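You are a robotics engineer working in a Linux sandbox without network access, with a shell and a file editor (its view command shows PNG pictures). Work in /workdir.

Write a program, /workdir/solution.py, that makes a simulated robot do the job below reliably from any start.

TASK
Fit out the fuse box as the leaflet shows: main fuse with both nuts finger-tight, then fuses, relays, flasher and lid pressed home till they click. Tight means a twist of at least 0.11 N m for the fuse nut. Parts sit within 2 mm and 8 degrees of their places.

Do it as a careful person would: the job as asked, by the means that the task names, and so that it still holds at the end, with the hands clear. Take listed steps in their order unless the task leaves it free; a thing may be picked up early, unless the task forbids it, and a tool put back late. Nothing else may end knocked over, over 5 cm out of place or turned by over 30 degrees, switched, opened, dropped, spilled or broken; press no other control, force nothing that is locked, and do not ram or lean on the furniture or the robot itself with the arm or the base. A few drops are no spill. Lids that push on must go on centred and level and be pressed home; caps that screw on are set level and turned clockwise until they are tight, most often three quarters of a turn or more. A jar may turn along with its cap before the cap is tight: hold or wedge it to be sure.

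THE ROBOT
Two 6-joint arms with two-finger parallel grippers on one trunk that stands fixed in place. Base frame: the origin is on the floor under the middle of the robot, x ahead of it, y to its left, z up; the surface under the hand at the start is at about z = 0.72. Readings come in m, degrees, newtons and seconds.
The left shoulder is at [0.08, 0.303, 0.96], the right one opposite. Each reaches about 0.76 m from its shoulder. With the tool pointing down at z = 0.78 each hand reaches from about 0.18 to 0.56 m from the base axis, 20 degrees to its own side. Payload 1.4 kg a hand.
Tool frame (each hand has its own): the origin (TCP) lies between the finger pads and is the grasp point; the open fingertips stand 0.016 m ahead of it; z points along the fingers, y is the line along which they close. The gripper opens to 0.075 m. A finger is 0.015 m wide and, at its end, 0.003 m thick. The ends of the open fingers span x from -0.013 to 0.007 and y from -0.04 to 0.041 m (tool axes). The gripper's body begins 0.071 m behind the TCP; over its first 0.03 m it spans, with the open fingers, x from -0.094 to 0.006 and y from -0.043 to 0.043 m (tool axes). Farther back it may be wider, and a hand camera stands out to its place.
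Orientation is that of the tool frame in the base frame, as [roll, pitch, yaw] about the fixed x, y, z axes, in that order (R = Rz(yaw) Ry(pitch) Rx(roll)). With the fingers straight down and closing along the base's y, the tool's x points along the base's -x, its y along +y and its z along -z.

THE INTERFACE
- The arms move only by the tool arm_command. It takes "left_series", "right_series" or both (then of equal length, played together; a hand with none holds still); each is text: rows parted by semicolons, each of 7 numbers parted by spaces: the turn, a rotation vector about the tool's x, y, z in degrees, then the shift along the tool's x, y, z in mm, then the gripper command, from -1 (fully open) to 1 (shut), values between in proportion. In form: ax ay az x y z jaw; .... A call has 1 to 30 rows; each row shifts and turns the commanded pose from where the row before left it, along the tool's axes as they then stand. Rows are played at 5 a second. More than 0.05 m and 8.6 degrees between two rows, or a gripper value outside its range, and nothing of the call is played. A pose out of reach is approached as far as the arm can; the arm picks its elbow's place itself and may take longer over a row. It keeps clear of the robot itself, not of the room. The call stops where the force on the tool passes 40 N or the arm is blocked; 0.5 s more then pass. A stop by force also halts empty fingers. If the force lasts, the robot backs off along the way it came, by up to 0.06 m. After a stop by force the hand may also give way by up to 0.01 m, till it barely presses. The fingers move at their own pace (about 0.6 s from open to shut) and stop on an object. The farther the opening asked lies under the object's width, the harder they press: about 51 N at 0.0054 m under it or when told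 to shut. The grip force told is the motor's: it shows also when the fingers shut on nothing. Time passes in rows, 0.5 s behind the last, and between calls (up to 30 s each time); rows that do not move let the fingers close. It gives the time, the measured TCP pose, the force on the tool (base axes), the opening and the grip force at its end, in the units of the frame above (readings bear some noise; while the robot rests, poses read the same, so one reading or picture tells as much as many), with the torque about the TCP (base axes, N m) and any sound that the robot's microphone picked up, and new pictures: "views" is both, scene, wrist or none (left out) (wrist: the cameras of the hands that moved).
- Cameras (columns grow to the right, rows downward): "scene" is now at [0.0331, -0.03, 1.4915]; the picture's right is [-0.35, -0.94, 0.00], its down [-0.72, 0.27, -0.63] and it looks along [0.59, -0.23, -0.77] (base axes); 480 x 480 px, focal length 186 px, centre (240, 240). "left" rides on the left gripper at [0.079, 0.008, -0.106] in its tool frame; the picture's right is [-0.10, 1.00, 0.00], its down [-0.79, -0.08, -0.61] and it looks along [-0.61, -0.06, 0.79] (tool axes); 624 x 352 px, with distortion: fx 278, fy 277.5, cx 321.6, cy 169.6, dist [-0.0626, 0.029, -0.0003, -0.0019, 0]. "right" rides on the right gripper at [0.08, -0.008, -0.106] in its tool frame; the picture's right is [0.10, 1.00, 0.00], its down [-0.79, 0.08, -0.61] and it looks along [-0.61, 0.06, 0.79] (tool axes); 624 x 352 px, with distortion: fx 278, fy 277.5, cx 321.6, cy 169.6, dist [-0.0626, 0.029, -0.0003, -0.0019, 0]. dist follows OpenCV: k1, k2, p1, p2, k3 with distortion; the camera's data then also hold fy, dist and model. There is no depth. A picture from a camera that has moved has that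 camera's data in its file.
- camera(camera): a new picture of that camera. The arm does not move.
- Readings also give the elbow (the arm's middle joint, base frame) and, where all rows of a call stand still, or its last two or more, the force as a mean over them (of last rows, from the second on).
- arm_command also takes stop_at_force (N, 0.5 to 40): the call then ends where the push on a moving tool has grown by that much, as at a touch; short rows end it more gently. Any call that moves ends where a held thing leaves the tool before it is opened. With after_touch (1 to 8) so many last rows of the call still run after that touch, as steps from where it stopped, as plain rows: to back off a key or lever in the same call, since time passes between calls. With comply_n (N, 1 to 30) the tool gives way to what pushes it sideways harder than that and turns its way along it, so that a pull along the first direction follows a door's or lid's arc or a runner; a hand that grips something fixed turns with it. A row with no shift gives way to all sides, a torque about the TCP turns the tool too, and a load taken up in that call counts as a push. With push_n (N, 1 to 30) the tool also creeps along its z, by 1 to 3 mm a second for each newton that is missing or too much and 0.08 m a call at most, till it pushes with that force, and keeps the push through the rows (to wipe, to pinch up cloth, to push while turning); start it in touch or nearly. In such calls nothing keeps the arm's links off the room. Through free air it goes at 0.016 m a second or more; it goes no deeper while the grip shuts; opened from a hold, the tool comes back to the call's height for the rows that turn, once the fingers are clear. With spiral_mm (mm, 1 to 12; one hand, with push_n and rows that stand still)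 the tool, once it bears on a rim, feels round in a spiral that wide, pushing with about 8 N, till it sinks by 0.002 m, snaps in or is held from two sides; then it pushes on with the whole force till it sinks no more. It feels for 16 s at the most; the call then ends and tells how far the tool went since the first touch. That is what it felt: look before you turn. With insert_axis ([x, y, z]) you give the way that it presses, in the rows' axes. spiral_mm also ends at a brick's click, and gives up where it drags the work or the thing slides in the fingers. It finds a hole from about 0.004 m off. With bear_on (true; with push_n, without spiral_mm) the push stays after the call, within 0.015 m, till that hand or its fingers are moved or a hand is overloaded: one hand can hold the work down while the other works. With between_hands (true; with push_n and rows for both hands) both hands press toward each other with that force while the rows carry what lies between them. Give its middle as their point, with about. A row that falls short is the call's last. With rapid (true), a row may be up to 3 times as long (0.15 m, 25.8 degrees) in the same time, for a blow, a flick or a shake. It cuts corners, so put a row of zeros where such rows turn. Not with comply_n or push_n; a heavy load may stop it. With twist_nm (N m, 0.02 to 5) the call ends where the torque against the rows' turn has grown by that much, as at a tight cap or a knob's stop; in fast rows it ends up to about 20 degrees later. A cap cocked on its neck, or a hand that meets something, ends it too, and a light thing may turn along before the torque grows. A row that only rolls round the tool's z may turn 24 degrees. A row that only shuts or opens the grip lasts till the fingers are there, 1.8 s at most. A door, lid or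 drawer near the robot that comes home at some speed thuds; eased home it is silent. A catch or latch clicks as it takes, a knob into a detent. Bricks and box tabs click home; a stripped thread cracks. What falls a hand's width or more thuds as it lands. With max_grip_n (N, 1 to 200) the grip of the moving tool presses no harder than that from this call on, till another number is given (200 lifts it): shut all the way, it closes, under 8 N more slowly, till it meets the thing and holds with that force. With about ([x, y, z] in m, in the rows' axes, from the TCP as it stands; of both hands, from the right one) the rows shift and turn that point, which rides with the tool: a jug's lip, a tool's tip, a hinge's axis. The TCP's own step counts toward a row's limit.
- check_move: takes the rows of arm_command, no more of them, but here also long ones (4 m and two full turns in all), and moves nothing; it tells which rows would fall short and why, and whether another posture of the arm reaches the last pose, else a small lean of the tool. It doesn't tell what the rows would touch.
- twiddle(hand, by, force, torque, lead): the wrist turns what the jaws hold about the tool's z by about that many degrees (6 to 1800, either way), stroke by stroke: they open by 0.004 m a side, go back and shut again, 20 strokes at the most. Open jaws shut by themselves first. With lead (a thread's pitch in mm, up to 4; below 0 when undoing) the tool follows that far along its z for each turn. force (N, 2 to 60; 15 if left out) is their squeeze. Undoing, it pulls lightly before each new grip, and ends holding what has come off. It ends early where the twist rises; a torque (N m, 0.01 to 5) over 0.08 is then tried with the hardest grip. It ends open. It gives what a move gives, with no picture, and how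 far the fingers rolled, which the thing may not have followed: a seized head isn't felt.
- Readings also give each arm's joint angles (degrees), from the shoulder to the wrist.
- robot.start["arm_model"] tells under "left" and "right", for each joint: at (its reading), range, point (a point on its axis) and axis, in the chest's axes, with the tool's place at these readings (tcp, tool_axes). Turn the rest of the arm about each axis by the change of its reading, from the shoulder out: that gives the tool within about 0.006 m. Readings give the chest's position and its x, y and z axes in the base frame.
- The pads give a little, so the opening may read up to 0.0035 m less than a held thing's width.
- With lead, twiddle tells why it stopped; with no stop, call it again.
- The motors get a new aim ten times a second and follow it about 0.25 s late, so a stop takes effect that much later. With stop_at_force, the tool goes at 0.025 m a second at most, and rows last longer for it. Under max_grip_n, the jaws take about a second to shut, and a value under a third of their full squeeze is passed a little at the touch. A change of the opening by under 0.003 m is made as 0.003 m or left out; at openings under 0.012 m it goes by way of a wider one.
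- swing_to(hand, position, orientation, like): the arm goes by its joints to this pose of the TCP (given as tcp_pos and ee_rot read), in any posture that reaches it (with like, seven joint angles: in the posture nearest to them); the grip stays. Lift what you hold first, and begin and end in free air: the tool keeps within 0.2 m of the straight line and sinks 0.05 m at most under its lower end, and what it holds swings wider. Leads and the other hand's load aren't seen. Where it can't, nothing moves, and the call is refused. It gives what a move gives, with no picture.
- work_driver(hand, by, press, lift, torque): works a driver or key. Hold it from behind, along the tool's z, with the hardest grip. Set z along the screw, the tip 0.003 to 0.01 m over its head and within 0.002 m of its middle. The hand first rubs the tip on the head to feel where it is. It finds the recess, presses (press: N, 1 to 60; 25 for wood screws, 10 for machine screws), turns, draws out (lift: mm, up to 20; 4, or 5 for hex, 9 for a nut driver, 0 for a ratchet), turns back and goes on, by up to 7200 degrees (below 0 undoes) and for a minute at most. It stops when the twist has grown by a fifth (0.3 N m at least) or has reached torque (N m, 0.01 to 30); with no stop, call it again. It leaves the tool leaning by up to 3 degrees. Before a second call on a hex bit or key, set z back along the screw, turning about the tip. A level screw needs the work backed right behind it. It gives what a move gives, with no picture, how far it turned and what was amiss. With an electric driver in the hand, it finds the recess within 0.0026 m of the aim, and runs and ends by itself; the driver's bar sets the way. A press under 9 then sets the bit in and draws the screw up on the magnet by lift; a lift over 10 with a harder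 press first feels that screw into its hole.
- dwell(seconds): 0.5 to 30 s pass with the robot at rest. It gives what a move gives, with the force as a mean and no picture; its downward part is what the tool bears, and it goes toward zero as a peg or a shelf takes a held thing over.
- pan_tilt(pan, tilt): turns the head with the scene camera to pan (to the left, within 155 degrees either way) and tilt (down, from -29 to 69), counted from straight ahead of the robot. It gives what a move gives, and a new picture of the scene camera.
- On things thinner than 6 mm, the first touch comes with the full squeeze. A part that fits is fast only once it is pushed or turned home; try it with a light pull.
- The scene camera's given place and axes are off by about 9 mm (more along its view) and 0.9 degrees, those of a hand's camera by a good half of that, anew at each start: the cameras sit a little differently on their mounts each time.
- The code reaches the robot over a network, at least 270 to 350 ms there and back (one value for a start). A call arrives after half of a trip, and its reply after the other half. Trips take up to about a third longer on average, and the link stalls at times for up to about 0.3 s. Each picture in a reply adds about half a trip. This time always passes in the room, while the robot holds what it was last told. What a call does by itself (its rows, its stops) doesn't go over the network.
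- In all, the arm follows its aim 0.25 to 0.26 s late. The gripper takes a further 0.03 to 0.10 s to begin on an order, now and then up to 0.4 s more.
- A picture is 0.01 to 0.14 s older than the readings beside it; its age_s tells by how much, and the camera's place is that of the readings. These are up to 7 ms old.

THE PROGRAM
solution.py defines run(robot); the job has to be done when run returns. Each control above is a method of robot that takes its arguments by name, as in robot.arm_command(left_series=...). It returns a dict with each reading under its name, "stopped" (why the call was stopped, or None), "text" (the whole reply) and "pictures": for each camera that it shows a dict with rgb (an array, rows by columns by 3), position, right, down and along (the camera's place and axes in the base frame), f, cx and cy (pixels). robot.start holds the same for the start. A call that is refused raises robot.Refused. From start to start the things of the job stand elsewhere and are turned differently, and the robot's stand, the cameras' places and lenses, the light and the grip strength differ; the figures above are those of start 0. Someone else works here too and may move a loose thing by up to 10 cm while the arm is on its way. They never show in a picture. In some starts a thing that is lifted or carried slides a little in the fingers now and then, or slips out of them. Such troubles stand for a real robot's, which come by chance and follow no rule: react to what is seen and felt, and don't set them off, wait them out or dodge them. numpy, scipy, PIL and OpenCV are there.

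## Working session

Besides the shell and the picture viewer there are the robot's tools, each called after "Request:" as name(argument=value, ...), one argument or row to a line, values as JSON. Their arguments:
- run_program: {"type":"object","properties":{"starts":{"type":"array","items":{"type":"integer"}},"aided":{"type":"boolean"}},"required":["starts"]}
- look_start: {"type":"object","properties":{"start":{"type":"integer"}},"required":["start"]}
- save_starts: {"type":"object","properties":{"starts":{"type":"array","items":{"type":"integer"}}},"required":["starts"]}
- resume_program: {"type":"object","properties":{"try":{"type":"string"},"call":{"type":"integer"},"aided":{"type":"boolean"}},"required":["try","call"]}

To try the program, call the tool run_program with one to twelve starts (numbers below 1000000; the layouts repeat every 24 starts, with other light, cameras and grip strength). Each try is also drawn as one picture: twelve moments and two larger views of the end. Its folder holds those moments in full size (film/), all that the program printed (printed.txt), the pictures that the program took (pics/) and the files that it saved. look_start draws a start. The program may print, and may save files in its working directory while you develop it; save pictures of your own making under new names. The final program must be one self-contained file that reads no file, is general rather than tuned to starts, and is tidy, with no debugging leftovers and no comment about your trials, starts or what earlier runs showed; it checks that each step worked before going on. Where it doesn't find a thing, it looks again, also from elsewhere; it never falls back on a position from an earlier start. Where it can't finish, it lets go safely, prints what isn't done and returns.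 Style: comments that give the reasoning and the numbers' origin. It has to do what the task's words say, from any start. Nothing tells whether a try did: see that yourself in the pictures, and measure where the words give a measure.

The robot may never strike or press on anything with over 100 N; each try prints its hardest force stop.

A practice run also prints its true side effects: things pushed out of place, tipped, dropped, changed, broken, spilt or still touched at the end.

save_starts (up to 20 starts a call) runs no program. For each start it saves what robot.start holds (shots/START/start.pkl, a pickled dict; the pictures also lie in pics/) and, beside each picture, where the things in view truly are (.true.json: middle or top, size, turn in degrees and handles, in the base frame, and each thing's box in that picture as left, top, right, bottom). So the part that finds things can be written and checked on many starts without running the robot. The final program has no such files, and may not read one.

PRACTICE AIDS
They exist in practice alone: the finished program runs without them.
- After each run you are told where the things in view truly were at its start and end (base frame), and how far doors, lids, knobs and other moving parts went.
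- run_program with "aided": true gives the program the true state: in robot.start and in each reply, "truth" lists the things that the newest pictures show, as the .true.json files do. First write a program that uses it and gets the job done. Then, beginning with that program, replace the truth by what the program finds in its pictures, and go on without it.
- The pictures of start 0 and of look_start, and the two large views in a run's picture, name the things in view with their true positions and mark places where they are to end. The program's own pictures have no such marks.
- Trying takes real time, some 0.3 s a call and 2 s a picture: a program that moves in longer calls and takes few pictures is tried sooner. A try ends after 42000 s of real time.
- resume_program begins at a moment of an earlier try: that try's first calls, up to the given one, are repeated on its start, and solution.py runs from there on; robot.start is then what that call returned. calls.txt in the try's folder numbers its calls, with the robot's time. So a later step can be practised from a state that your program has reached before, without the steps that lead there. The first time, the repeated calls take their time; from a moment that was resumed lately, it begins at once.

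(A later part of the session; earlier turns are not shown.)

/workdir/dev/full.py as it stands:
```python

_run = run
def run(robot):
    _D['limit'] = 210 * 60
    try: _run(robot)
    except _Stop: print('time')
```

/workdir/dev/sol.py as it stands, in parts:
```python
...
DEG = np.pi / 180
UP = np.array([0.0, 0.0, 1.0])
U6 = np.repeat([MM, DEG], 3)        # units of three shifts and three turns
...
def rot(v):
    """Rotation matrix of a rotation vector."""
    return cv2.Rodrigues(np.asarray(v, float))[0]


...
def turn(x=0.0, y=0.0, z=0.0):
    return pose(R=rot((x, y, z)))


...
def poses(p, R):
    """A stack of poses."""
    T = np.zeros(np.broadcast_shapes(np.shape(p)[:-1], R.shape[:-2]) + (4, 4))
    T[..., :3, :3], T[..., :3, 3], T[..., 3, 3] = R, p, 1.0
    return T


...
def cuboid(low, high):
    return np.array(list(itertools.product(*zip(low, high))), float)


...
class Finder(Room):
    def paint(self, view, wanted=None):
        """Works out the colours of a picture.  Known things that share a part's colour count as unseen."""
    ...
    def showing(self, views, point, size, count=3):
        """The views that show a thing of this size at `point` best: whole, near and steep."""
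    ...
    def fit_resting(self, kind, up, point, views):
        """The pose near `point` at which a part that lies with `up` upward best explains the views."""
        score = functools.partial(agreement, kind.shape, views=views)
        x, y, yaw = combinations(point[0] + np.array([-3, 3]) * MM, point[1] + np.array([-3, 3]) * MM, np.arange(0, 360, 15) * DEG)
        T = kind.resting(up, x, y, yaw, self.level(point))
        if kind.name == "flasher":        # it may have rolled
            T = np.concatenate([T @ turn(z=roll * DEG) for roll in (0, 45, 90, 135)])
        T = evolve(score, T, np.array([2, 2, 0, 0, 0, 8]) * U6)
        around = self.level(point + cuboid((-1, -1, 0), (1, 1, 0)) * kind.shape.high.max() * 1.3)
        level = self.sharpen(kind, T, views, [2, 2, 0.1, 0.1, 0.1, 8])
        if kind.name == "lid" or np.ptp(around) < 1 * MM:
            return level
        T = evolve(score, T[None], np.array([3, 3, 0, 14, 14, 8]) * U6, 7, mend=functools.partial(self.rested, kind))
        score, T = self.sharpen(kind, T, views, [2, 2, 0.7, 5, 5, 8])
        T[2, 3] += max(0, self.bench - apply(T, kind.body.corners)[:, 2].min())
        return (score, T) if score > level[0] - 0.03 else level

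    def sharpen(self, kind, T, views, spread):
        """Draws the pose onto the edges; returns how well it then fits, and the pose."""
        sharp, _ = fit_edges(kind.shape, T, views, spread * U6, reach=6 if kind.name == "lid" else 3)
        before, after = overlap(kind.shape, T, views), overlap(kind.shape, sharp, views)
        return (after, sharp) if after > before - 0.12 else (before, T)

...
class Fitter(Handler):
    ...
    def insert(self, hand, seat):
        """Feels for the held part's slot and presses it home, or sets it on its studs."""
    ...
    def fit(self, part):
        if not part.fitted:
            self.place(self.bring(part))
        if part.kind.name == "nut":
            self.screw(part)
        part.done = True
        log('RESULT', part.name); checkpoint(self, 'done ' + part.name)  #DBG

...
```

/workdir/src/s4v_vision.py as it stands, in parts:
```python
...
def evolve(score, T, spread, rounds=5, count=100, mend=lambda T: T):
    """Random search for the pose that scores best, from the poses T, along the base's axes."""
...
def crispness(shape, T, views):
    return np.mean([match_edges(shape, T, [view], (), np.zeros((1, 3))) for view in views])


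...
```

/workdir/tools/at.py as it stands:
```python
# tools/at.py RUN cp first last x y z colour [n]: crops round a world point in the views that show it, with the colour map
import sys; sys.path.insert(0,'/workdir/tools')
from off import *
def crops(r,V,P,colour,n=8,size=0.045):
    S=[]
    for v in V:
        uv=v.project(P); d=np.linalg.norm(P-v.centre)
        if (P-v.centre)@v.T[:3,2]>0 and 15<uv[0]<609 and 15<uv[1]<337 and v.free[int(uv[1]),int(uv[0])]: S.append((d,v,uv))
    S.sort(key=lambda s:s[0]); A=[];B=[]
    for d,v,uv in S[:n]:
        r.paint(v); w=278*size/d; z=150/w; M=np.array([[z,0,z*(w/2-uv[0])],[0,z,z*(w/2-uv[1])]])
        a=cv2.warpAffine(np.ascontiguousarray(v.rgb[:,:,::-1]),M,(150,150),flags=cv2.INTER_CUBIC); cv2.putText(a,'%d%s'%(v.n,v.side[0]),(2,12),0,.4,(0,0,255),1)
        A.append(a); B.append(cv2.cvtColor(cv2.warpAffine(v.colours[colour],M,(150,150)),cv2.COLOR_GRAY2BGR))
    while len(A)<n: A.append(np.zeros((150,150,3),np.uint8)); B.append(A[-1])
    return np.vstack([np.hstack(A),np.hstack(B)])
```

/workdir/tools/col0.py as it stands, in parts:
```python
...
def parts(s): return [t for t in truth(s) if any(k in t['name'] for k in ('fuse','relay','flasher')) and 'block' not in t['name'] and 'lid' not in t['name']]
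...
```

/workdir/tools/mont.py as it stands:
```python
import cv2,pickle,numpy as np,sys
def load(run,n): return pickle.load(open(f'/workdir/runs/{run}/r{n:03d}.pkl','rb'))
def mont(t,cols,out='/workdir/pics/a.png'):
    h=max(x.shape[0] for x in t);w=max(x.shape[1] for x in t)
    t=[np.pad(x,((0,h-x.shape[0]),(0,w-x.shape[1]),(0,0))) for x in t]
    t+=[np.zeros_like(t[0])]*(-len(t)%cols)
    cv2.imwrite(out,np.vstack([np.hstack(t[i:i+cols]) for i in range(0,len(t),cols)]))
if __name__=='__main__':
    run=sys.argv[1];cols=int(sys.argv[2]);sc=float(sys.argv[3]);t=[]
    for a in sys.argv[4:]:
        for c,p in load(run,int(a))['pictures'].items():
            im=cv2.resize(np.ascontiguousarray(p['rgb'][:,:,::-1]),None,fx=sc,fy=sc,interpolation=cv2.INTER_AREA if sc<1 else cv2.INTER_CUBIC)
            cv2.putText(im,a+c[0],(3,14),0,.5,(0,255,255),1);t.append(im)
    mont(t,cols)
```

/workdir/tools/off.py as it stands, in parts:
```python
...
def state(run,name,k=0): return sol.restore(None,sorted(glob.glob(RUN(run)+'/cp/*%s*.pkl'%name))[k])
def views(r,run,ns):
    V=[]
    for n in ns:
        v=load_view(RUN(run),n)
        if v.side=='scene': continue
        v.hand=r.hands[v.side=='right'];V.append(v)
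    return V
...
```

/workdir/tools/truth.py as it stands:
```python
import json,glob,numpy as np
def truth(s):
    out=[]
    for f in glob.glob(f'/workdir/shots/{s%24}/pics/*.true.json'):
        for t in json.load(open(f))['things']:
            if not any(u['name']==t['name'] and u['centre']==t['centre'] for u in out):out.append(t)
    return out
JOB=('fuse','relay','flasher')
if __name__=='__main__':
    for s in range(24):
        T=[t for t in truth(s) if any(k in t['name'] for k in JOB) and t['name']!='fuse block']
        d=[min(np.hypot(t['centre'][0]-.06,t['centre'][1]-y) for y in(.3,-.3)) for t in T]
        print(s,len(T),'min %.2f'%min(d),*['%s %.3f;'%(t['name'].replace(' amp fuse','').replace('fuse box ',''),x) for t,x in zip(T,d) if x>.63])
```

View /workdir/pics/a.png

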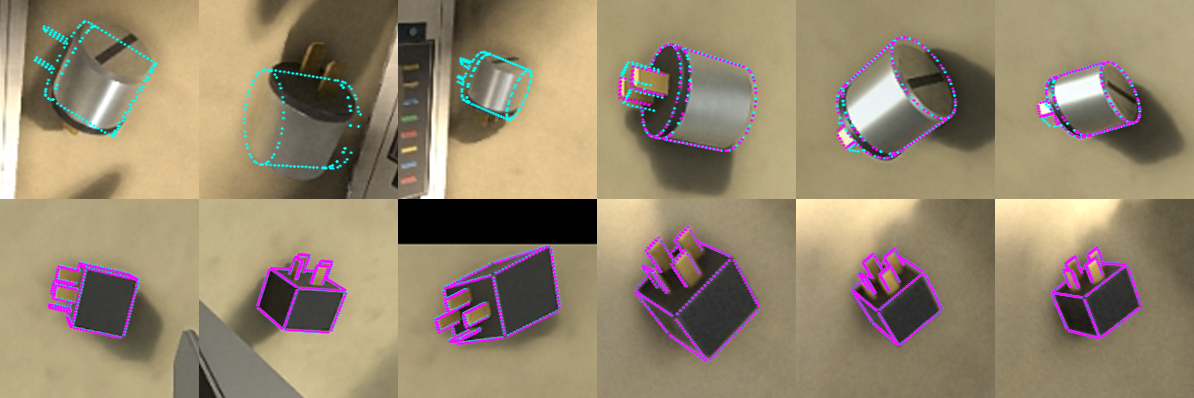

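```bash
cd /workdir && sed -n '/^def evolve/,/^def [a-z]/p' src/s4v_vision.py; cat > /tmp/t.py <<'E'
import sys; sys.path.insert(0,'/workdir/tools')
from off import *
for run in [x.split('/')[-1] for x in sorted(glob.glob('runs/063*')+glob.glob('runs/059*'))]:
    r=state(run,'found'); V=views(r,run,range(32,80))
    for v in V: r.paint(v)
    p=r.parts[8]; P=np.array([0.682,-0.299,0.734]) if run.endswith('1004') else p.T[:3,3]; T0=p.T; p.T=None; o=[]
    for W in V,V[:27]:
      S=r.showing(W,P,.014)
      s,T=r.fit_resting(p.kind,p.kind.ups[0],P,S); score=functools.partial(agreement,p.kind.shape,views=S); o.append('| %.2f*%.2f'%(s,crispness(p.kind.shape,T,S)))
      for a in 90,180,270:
        R=np.array([rot(UP*(a+b)*DEG)@T[:3,:3]@rot(Z*c*DEG) for b in(-30,-15,0,15,30) for c in (0,45,90,135)])
        s,TT=r.sharpen(p.kind,evolve(score,poses(T[:3,3],R),np.array([2,2,0,0,0,8])*U6),S,[2,2,.1,.1,.1,8])
        o.append('%.2f*%.2f(%.0f)'%(s,crispness(p.kind.shape,TT,S),np.degrees(np.arccos(np.clip(TT[:3,2]@T[:3,2],-1,1)))))
    print(run[9:],*o)
E
python3 /tmp/t.py
```

```text
def evolve(score, T, spread, rounds=5, count=100, mend=lambda T: T):
    """Random search for the pose that scores best, from the poses T, along the base's axes."""
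    random, T = np.random.default_rng(0), mend(T)
    values = score(T)
    for k in range(rounds):
        best = np.argsort(-values)[:6]
        d = random.normal(size=(count, 6)) * spread * 0.62 ** k
        parents = T[best[np.arange(count) % len(best)]]
        children = mend(poses(parents[:, :3, 3] + d[:, :3], Rotation.from_rotvec(d[:, 3:]).as_matrix() @ parents[:, :3, :3]))
        T, values = np.concatenate([T[best], children]), np.r_[values[best], score(children)]
    return T[values.argmax()]


def visible_edges(shape, T, view, covers):
49 | 0.88*2.48 0.38*1.71(34) 0.35*1.63(169) 0.37*1.78(25) | 0.85*2.49 0.53*1.93(31) 0.20*1.81(179) 0.55*2.53(2)
51 | 0.83*2.73 0.60*2.20(13) 0.33*1.84(179) 0.52*1.93(19) | 0.86*2.98 0.62*2.63(8) 0.33*2.01(175) 0.21*1.91(64)
69 | 0.79*3.06 0.45*1.63(26) 0.24*1.76(180) 0.21*1.47(108) | 0.82*3.06 0.82*2.69(2) 0.26*1.85(179) 0.27*1.81(179)
72 | 0.87*2.62 0.20*1.60(148) 0.32*1.61(180) 0.39*1.63(31) | 0.86*2.42 0.17*1.90(139) 0.32*1.68(177) 0.59*1.77(27)
74 | 0.76*2.71 0.18*2.13(113) 0.17*2.09(129) 0.18*1.95(87) | 0.70*3.02 0.18*2.51(112) 0.21*2.61(177) 0.17*2.46(88)
82 | 0.74*3.02 0.37*1.76(22) 0.28*1.81(179) 0.38*1.91(22) | 0.57*2.66 0.56*2.64(1) 0.32*1.65(176) 0.43*1.80(28)
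84 | 0.72*2.76 0.19*1.44(80) 0.29*1.69(176) 0.17*1.20(101) | 0.72*3.27 0.21*1.73(133) 0.29*1.83(169) 0.24*1.65(150)
95 | 0.46*2.84 0.44*1.88(25) 0.33*1.83(179) 0.25*1.55(24) | 0.41*3.01 0.47*2.16(18) 0.26*2.00(180) 0.40*1.83(24)
1004 | 0.26*1.45 0.76*2.87(86) 0.38*1.89(118) 0.25*1.52(22) | 0.28*2.06 0.34*2.05(93) 0.24*1.80(112) 0.30*1.59(26)
1005 | 0.83*3.02 0.62*2.02(18) 0.24*2.00(178) 0.23*1.79(93) | 0.92*2.82 0.22*1.58(88) 0.20*1.84(173) 0.27*1.83(179)
1016 | 0.87*3.45 0.20*1.76(91) 0.36*2.30(178) 0.22*1.89(82) | 0.84*3.34 0.83*3.35(0) 0.31*2.46(177) 0.31*2.47(176)
1020 | 0.90*2.74 0.26*1.41(72) 0.35*1.65(177) 0.26*1.32(92) | 0.91*2.84 0.23*1.62(83) 0.22*1.96(168) 0.29*1.35(99)
1032 | 0.81*2.68 0.24*1.56(158) 0.33*1.59(179) 0.50*1.58(34) | 0.24*1.85 0.31*1.70(95) 0.29*1.70(101) 0.89*2.68(89)
1045 | 0.87*2.03 0.45*1.57(26) 0.35*2.05(173) 0.20*1.56(83) | 0.89*2.83 0.30*2.00(179) 0.34*1.94(179) 0.20*1.60(88)
1050 | 0.79*2.02 0.40*1.66(24) 0.26*1.86(178) 0.21*1.88(92) | 0.90*2.31 0.69*2.56(5) 0.31*2.00(180) 0.22*1.92(93)
1055 | 0.81*2.87 0.28*1.89(84) 0.32*2.05(180) 0.25*1.66(92) | 0.27*3.36 0.28*3.39(0) 0.18*1.92(126) 0.22*2.85(66)
```

```bash
cd /workdir && tools/ed dev/full.py <<'E'
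sub('s6', '''        if kind.name == "flasher":        # it may have rolled
            T = np.concatenate([T @ turn(z=roll * DEG) for roll in (0, 45, 90, 135)])
        T = evolve(score, T, np.array([2, 2, 0, 0, 0, 8]) * U6)
        around = self.level(point + cuboid((-1, -1, 0), (1, 1, 0)) * kind.shape.high.max() * 1.3)
        level = self.sharpen(kind, T, views, [2, 2, 0.1, 0.1, 0.1, 8])
''', '''        starts = [T]
        if kind.name == "flasher":        # it may have rolled, and its colour alone may as well suit it lying crosswise
            starts = [np.concatenate([T[yaw // (np.pi / 2) == k] @ turn(z=roll * DEG) for roll in (0, 45, 90, 135)]) for k in range(4)]
        fits = [(T, self.sharpen(kind, T, views, [2, 2, 0.1, 0.1, 0.1, 8]))
                for start in starts for T in [evolve(score, start, np.array([2, 2, 0, 0, 0, 8]) * U6)]]
        T, level = max(fits, key=lambda fit: fit[1][0] * crispness(kind.shape, fit[1][1], views) ** 2)
        around = self.level(point + cuboid((-1, -1, 0), (1, 1, 0)) * kind.shape.high.max() * 1.3)
''')
E
(python3 tools/tfind.py $(ls runs | grep ^059) > /tmp/o1 2>&1 &) ; python3 tools/tfind.py $(ls runs | grep ^063); sleep 10; cat /tmp/o1; (timeout 500 python3 tools/dry.py 0 1 2 3 7 10 11 > /tmp/o1 2>&1 &); timeout 500 python3 tools/dry.py 12 14 18 19 23 | cut -c1-250; cut -c1-250 /tmp/o1
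```

```text
1004 10.7s flasher 0.48 flasher unit 6;
1005 11.2s
1016 10.9s
1020 10.3s
1032 11.8s
1045 11.6s
1050 11.8s lid 0.35  401;
1055 12.4s 10 A fuse of slot 4 0.55 ten amp fuse 7;
49 10.3s
51 10.6s
69 10.4s
72 10.5s
74 10.6s
82 11.5s
84 11.8s right nut 0.43 fuse nut 1; pump relay 0.42 pump relay 1;
95 12.6s horn relay 0.48 horn relay 1; 10 A fuse of slot 4 0.42 ten amp fuse 7;
Still running in the background as job /tmp/bash_jobs.1000/9fa297bfcea6 (pid 8895).
```

```bash
cd /workdir && tail -n +17 /tmp/bash_jobs.1000/9fa297bfcea6/stdout; tail -5 /tmp/bash_jobs.1000/9fa297bfcea6/stderr; grep " lid" runs/063_start1050/log.txt | cut -c1-100
```

```text
23 86s [] g4 drag60; 1 l0 lay1 r0 S205/190/190/45 16s; 2 l30 lay1 r0 S205/200/195/40 21s; 12 r0 lay1 l0 lay0 l0
18 157s [] g4 drag70; g9 drag60 26s; g11 drag100; 1 l-37 lay1 l-15 S205/180/180/50 41s; 2 l0 S205/200/180/50 21s
12 44s [] g4 drag85; g6 drag100; g7 drag60; 1 l15 lay1 r40 S75/75/25/35; 2 r30 S85/90/95/40
19 153s [] g1 drag85; 1 l40 lay1 r0 S185/165/165/45 18s; 2 r50t-12 lay1 r0 S195/185/175/45 17s; 11 drag40 r30t38 lay0 l0 67s
0 89s [] g4 drag75; g5 drag90; g13 drag40 drag90; g15 drag100; g16 drag45; 1 r20 S195/180/175/50; 2 r0 S195/190/190/35
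10 80s [] 1 l30 S150/150/155/50 17s; 2 l15 lay1 r0 S190/185/175/45 19s
2 84s [] g16 drag20 r30 lay0; 1 r20 S140/140/145/55 16s; 2 l0 lay1 r0 S180/175/175/50 21s
3 80s [] 1 r0 S185/180/175/50; 2 r10 S195/185/180/45 17s
1 74s [] g13 drag45; g14 drag90; 1 l30 lay1 l0 S200/190/180/50 17s; 2 l0 S195/175/180/50 16s
[185 58 402] cand dark lid 0.35 [ 27.38 381.25  23.34] True
[185 58 402] cand dark lid 0.18 [-311.19 -152.94   23.8 ] False
[257 81 575] cand dark lid 0.35 [ 27.38 381.25  23.34] True
[257 81 575] cand dark lid 0.23 [-309.31 -160.55   23.99] False
[257 81 575] cand dark lid 0.16 [-306.79 -146.07   23.88] False
[257 81 575] FOUND lid 0.35 [0.23 0.54 0.77] [0. 0. 1.]
```

```bash
cd /workdir && cat > /tmp/t.py <<'E'
import sys; sys.path.insert(0,'/workdir/tools')
from at import *
run='063_start1050'; r=state(run,'found'); V=views(r,run,range(32,81)); P=r.parts[17].T[:3,3]; r.parts[17].T=None
a=crops(r,V,P,'dark',4,size=.2); b=crops(r,V,P,'haze',4,size=.3)
cv2.imwrite('pics/a.png',np.hstack([a,b]))
for v in V: r.paint(v)
print([v.n for v in r.showing(V,P,r.parts[17].kind.half.max())])
E
python3 /tmp/t.py; grep -h "FOUND lid" runs/0[456]*/log.txt | awk '{print $6}' | sort | tr '\n' ' '
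```

```text
[40]
0.35 0.51 0.64 0.68 0.74 0.74 0.78 0.78 0.79 0.79 0.81 0.82 0.83 0.83 0.83 0.84 0.84 0.84 0.85 0.85 0.85 0.86 0.86 0.87 0.89 0.89 0.90 
```

View /workdir/pics/a.png

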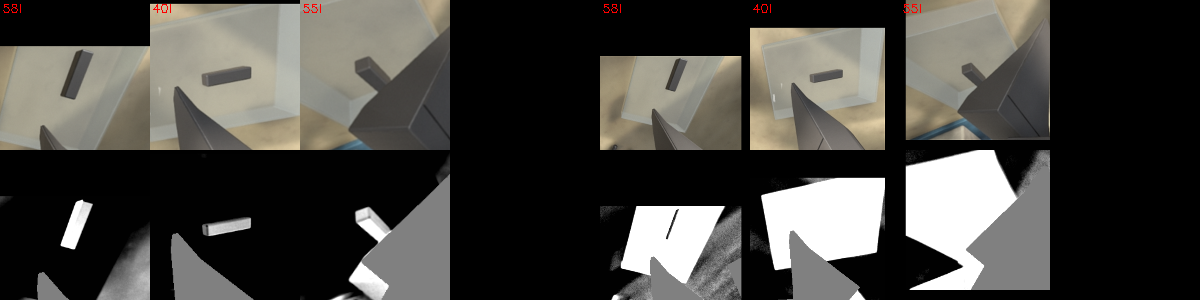

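```bash
cd /workdir; ls; wc -l src/*.py solution.py; ls runs | tail -20
```

```text
dev
pics
runs
shots
solution.py
src
start0
tools
    63 src/dbg.py
   198 src/s1_geom.py
    74 src/s1h_shape.py
   380 src/s2_arm.py
   149 src/s3_box.py
   165 src/s3k_kinds.py
    55 src/s4_cal.py
   251 src/s4v_vision.py
   224 src/s5_room.py
   315 src/s6_find.py
   278 src/s7_plan.py
   236 src/s8_work.py
   320 src/s9_fit.py
  2714 solution.py
  5422 total
056_start71
057_start47
057_start71
058_start71
059_start49
059_start51
059_start69
059_start72
059_start74
059_start82
059_start84
059_start95
063_start1004
063_start1005
063_start1016
063_start1020
063_start1032
063_start1045
063_start1050
063_start1055
```

```bash
cd /workdir; cat src/s4v_vision.py
```

```text
# ---------------------------------------------------------------- finding things in pictures
# Colours are told as logarithms against the bench's own colour, which cancels the light and the
# camera's cast: red over green, green over blue, brightness.

PALETTE = {"red": [(0.94, -0.02, -0.4), (0.6, -0.07, -0.1)], "pink": [(0.37, -0.32, 0.25)],
           "blue": [(-0.67, -0.62, -0.15), (-0.46, -0.63, -0.25), (-0.33, -0.45, 0.1)], "green": [(-0.77, 0.35, -0.25), (-0.5, 0.18, 0.0)],
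           "yellow": [(0.08, 0.99, 0.0), (0.04, 0.62, 0.1), (0.08, 0.4, 0.65)], "warm": [(0.12, 0.2, 0.1), (0.3, 0.25, -0.1), (0.1, 0.35, -0.2)],
           "neutral": [(-0.02, -0.08, -1.3), (-0.07, -0.17, -0.8), (-0.07, -0.17, -0.3), (-0.07, -0.16, 0.2)],
           "bench": [(0.0, 0.0, 0.1), (0.0, 0.0, -0.45)], "flange": [(-0.31, -0.27, -0.6)]}
BRIGHTNESS_WEIGHT = 0.12        # shadows change brightness eight times as much as they change hue
PRINTED = ("relay", "flasher", "cartridge")        # parts whose pose is read from their print
LETTERING = 0.06                # a cartridge's lettering darkens the middle of its head by more than this


def classify(view, bench, flanges):
    """For each colour, a map from 1 (surely not) to 255 (surely so); 128 where nothing is seen.
    The masks tell where the bench and the box's flanges should be.  The light changes from place to place."""
    logs = np.log(cv2.GaussianBlur(view.rgb, (0, 0), 0.6).astype(np.float32) + 8)
    known = bench if bench.sum() > 500 else view.free > 0
    logs -= np.median(logs[known][::7], 0)
    blue = logs[..., 2] - logs[..., 0]        # the clear lid tints what lies behind it
    blue -= np.percentile(blue[known][::7], 30)
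    plain = (bench & (np.ptp(logs, axis=2) < 0.2))[::8, ::8, None].astype(np.float32)
    light = cv2.GaussianBlur(logs[::8, ::8] * plain, (0, 0), 6) / (cv2.GaussianBlur(plain, (0, 0), 6)[..., None] + 0.05)
    logs -= cv2.resize(light, logs.shape[1::-1])
    planes = logs[..., 0] - logs[..., 1], logs[..., 1] - logs[..., 2], logs.mean(2)
    distances = np.sqrt([np.min([(planes[0] - a) ** 2 + (planes[1] - b) ** 2 + (BRIGHTNESS_WEIGHT * (planes[2] - c)) ** 2
                                 for a, b, c in samples], 0) for samples in PALETTE.values()])
    distances[-1] += ~flanges
    best, second = np.partition(distances, 1, axis=0)[:2]
    maps = {"dark": -5 * (planes[2] + 0.3), "shade": planes[2] / 2, "haze": 20 * (blue - 0.07)}
    for name, own in zip(list(PALETTE)[:-2], distances):
        rival = np.where(own == best, second, best)
        maps[name] = 2.5 * (rival - own) / (rival + own)
    maps["wood"] = np.minimum(maps["warm"], 20 * (planes[0] - 0.08))
    maps["black"] = np.minimum(maps["dark"], maps["neutral"])
    burnt = (view.rgb.astype(np.float32) - 244) / 6        # where a picture is burnt out, pink turns white and yellow pale
    pale = np.min([12 * (planes[0] + 0.08), -25 * (planes[1] + 0.07), 15 * (planes[2] - 0.1)], 0)
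    maps["pink"] = np.max([maps["pink"], burnt[..., ::2].min(2), pale], 0)
    cream = np.minimum(25 * (planes[1] - planes[0] - 0.06), 15 * planes[2])        # yellow or tan in the lamp's glare
    reddish = 25 * (planes[0] + 0.075 - 0.35 * planes[1])
    either = np.minimum(0, 10 * (planes[2] - 0.24))        # in full glare they are white
    maps["yellow"] = np.max([maps["yellow"], either, np.minimum(cream, 0.5 - reddish), np.minimum(burnt[..., 1], 20 * (planes[1] - 0.04))], 0)
    maps["warm"] = np.max([maps["warm"], either, np.minimum(cream, 0.5 + reddish)], 0)
    view.colours = {name: (128.5 + np.clip(values, -1, 1) * view.free * 127).astype(np.uint8) for name, values in maps.items()}


def evidence(views, points, colour):
    """For a grid of points, how surely they have a colour (-1 to 1); near and steep views count most."""
    total, weights = 0.0, 1.0
    for view in views:
        rays = (points - view.centre).astype(np.float32)
        uv = view.pixels(rays @ view.T[:3, :3].astype(np.float32))
        weight = view.sample(uv, view.free) * (rays @ view.T[:3, 2] > 0) * rays[..., 2] ** 2 / (rays ** 2).sum(-1) ** 2.5
        total, weights = total + weight * view.colour(uv, colour), weights + weight
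    return (total / weights).astype(np.float32)


def coverage(shape, T, views):
    """For each of the shape's colours and the poses T: its area in the pictures, and how much of that
    has the colour and has not."""
    sums = np.zeros((3, len(shape.skin), len(T)))
    ends = np.array([shape.solids[0].corners.min(0), shape.solids[0].corners.max(0)], np.float32)
    for view in views:
        M = (inv(view.T) @ T).astype(np.float32)
        towards = -np.einsum("nij,ni->nj", M[:, :3, :3], M[:, :3, 3])
        towards /= np.linalg.norm(towards, axis=1, keepdims=True)
        for k, (colour, (points, normals)) in enumerate(shape.skin.items()):
            area = (towards @ normals.T).clip(0)
            some = area.any(0)
            points, normals, area = points[some], normals[some], area[:, some]
            if k > 0:        # pins may lie behind the body
                reach = (ends[:, None, None] - points) / (towards[:, None] + 1e-9)
                area *= reach.min(0).max(-1).clip(0) > reach.max(0).min(-1)
            if len(points):
                match = area * view.colour(view.pixels(points @ M[:, :3, :3].transpose(0, 2, 1) + M[:, None, :3, 3]), colour)
                if k == 0 and shape.shiny:        # metal is grey where it mirrors the ceiling, but not where it mirrors the bench
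                    up, n = T[:, 2, :3].astype(np.float32), normals / np.linalg.norm(normals, axis=1, keepdims=True)
                    rising = 2 * (towards @ n.T) * (up @ n.T) > (towards * up).sum(1, keepdims=True)
                    area, match = area * rising, np.where(rising, match, -0.5 * match.clip(0))
                sums[:, k] += area.sum(1), match.clip(0).sum(1), -match.clip(None, 0).sum(1)
    return sums


def agreement(shape, T, views):
    _, right, wrong = coverage(shape, T, views)
    return (right - wrong).sum(0)


def overlap(shape, T, views):
    """How well a pose accounts for a patch of colour, from 0 to 1: the colour fills it and ends at it,
    and the pins are where they should be.  What is unseen counts half against it."""
    size = 1 + min(0.5, 10 * MM / np.ptp(np.vstack([points for points, _ in shape.skin.values()]), axis=0).max())
    area, right, wrong = coverage(shape, np.array([T, T @ np.diag([size, size, size, 1])]), views) + 1e-9
    filled = (2 * right / (area + right + wrong))[:, 0]
    own, wider = right.sum(0)
    beyond = np.clip((wider * size ** 2 - own) / (own * (size ** 2 - 1)), 0, 1)
    pins = 0.6 if shape.solids[0].colour == "neutral" else 0.2        # much else is grey
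    return filled[0] * (1 - pins * max(0, 1 - filled[-1] / 0.4)) * (1 - beyond)


def evolve(score, T, spread, rounds=5, count=100, mend=lambda T: T):
    """Random search for the pose that scores best, from the poses T, along the base's axes."""
    random, T = np.random.default_rng(0), mend(T)
    values = score(T)
    for k in range(rounds):
        best = np.argsort(-values)[:6]
        d = random.normal(size=(count, 6)) * spread * 0.62 ** k
        parents = T[best[np.arange(count) % len(best)]]
        children = mend(poses(parents[:, :3, 3] + d[:, :3], Rotation.from_rotvec(d[:, 3:]).as_matrix() @ parents[:, :3, :3]))
        T, values = np.concatenate([T[best], children]), np.r_[values[best], score(children)]
    return T[values.argmax()]


def visible_edges(shape, T, view, covers):
    """The shape's edge points that the view shows, their directions, and weights: an outline is
    seen more surely than a crease."""
    points, directions, one, two = shape.edges
    eye = apply(inv(T), view.centre)
    front = [((eye - points) * n).sum(1) > 0 for n in (one, two)]
    weights = np.where(front[0] != front[1], 1.0, 0.4 * (front[0] & ((one * two).sum(1) < 0.7)))
    keep = np.flatnonzero(weights)
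    for solid, S in [(solid, T) for solid in shape.solids] + list(covers):
        keep = keep[~solid.hides(apply(inv(S) @ T, points[keep]), apply(inv(S), view.centre))]
    if len(keep):
        keep = keep[view.sample(view.project(apply(T, points[keep]))[None], view.free)[0] > 0]
    return points[keep], directions[keep], weights[keep]


def edge_profiles(view, T, points, directions, offsets):
    """The pictures' contrast across the edges, at the given offsets in pixels."""
    uv = view.project(apply(T, points))
    along = view.project(apply(T, points + 0.1 * MM * directions)) - uv
    along /= np.linalg.norm(along, axis=1, keepdims=True) + 1e-12
    across = along[:, ::-1] * (1, -1)
    line = uv[:, None] + across[:, None] * offsets[:, None]
    step = sum(np.sqrt(view.sample(line + (k * along + 0.6 * side * across)[:, None]) + 4) * side for k in (-1, 0, 1) for side in (-1, 1))
    return uv, across, np.linalg.norm(step, axis=2) / 3


def fit_edges(shape, T, views, spread, axes=np.eye(3), covers=(), reach=3.0):
    """Draws a pose onto the edges in the pictures.  `spread` tells how far it may be off, along and
    about `axes`.  Returns the pose and the mean contrast along the edges."""
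    F = pose(T[:3, 3], axes)
    offsets = np.arange(-2.5 * reach, 2.5 * reach + 0.1, 0.5)

    def place(x):
        return F @ pose(x[:3] * spread[:3], rot(x[3:] * spread[3:])) @ inv(F) @ T

    x, contrast = np.zeros(6), 0.0
    for widths in (reach * np.array([1, 1, 0.7, 0.7]), np.array([1.4, 1.4, 1.0, 1.0, 1.0])):
        here, rows = place(x), []
        for view in views:
            points, directions, weights = visible_edges(shape, here, view, covers)
            if len(points):
                uv, across, profiles = edge_profiles(view, here, points, directions, offsets)
                J = [((view.project(apply(place(x + 0.01 * e), points)) - uv) * across).sum(1) * 100 for e in np.eye(6)]
                rows.append(np.c_[np.transpose(J), weights, profiles])
        if not rows:
            return T, 0.0
        J, weights, profiles = np.hsplit(np.vstack(rows), [6, 7])
        start, weights = x.copy(), weights[:, 0]
        for width in np.repeat(widths, 2):
            gap = offsets - (J @ (x - start))[:, None]
            pull = profiles ** 3 * np.exp(-0.5 * (gap / width) ** 2)
            strength = np.cbrt(pull.max(1))
            w = weights * np.minimum(strength / (np.median(strength) + 1e-9), 1) ** 2 / width ** 2
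            error = (pull * gap).sum(1) / (pull.sum(1) + 1e-12)
            x += np.linalg.solve(J.T * w @ J + np.eye(6), J.T @ (w * error) - x)
        contrast = np.average(np.minimum(strength, 1.5), weights=weights)
    return place(x), contrast


def match_edges(shape, T, views, covers, shifts):
    """For each of the shifts of the pose T, the mean contrast along the shape's edges.  The views share
    one camera pose, and only what is an edge in all of them counts."""
    points, directions, weights = visible_edges(shape, T, views[0], covers)
    if not len(points):
        return np.zeros(len(shifts))
    offsets = np.arange(-16, 16.1, 0.25)
    uv, across, profiles = zip(*[edge_profiles(view, T, points, directions, offsets) for view in views])
    moved = ((views[0].project(apply(T, points) + shifts[:, None]) - uv[0]) * across[0]).sum(-1)
    contrast = np.log(1 + np.min(profiles, 0) / 0.3)        # so that print counts little more than a faint crease
    shares = weights[:, None] * across[0] ** 4        # the upright edges together count as much as the level ones
    return contrast[np.arange(len(points)), np.searchsorted(offsets[:-1] + 0.125, moved)] @ (shares / (shares.sum(0) + 1)).sum(1)


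def crispness(shape, T, views):
    return np.mean([match_edges(shape, T, [view], (), np.zeros((1, 3))) for view in views])


def slide(T, start, view, spread, axes=np.eye(3)):
    """One picture hardly tells distance: moves T along its line of sight to where it best agrees with
    the pose `start`, which may be off by `spread` along `axes`."""
    ray = T[:3, 3] - view.centre
    along, off = ray @ axes / spread, (T - start)[:3, 3] @ axes / spread
    return pose(-ray * (off @ along) / (along @ along)) @ T


def head_print(kind, T, views, covers):
    """The logarithm of the brightness on and around a part's head, in cells of 0.5 mm; None if no view
    shows that face well."""
    steps = np.arange(-40, 41) * 0.5 * MM
    face = apply(T, grid(steps, steps, kind.half[2]))
    spots = apply(T, grid(*np.outer(kind.half[:2], (-0.6, 0, 0.6)), kind.half[2])).reshape(-1, 3)
    best, sharpest = None, 2.0        # some 2 mm a pixel
    for view in views:
        ray = view.centre - face[40, 40]
        slant = unit(ray) @ T[:3, 2]
        if (slant > max(0.3, sharpest * np.linalg.norm(ray)) and ray @ view.T[:3, 2] < 0
                and view.sample(view.project(spots)[None], view.free).min() > 0.9
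                and not any(body.hides(apply(inv(S), spots), apply(inv(S), view.centre)).any() for body, S in covers)):
            best, sharpest = view, slant / np.linalg.norm(ray)
    return None if best is None else np.log(cv2.GaussianBlur(best.sample(best.project(face)).max(-1), (0, 0), 1.0) + 8)


def lettering(face):
    """How much darker a band across the middle of a face is than the bands 3.5 mm to either side."""
    bands = [cv2.blur(image, (15, 3))[:, 38:43] for image in (face, face.T.copy())]
    return max((np.minimum(band[29:38], band[43:52]) - band[36:45]).max() for band in bands)


def read_print(kind, T, views, covers=(), ends=None):
    """Turns a pose to suit the print: a relay's white bar marks its front, the line on the flasher
    runs across its pins, and only its lettering tells a cartridge's head from its foot.  The list
    `ends` keeps how much of it either end has shown, since glare can make it faint."""
    head = head_print(kind, T, views, covers) if kind.name in PRINTED else None
    if kind.name == "cartridge":
        flipped, ends = T @ turn(x=np.pi), ends or [LETTERING] * 2
        here, there = (last if face is None else lettering(face) for last, face in zip(ends, (head, head_print(kind, flipped, views, covers))))
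        log('print', kind.colour, '%.3f %.3f' % (here, there))  #DBG
        ends[:] = max(here, there), min(here, there)
        return flipped if there > here else T
    if head is None:
        return T
    x, y, _ = np.moveaxis(grid(*[np.arange(-35, 36) * 0.5] * 2), -1, 0)
    ink = cv2.morphologyEx(head, cv2.MORPH_TOPHAT if kind.name == "relay" else cv2.MORPH_BLACKHAT, np.ones((15, 15)))

    def match(mask):
        return cv2.matchTemplate(ink, (mask / np.abs(mask).sum()).astype(np.float32), cv2.TM_CCORR).max()

    if kind.name == "relay":
        bar = (np.abs(y) < 8) * (1.0 * (np.abs(x + 11) < 1.7) - (np.abs(x + 5.5) < 1.7))
        log('print', kind.colour, np.array([match(np.rot90(bar, k)) for k in range(4)]))  #DBG
        return T @ turn(z=np.pi / 2 * np.argmax([match(np.rot90(bar, k)) for k in range(4)]))
    angles = np.arange(-90, 90, 1.5) * DEG
    lines = [np.exp(-(x * np.cos(a) + y * np.sin(a)) ** 2 / 1.5) * (x * x + y * y < 81) for a in angles]
    log('print flasher', angles[np.argmax([match(line) for line in lines])] / DEG, max([match(line) for line in lines]))  #DBG
    return T @ turn(z=angles[np.argmax([match(line) for line in lines])])
```

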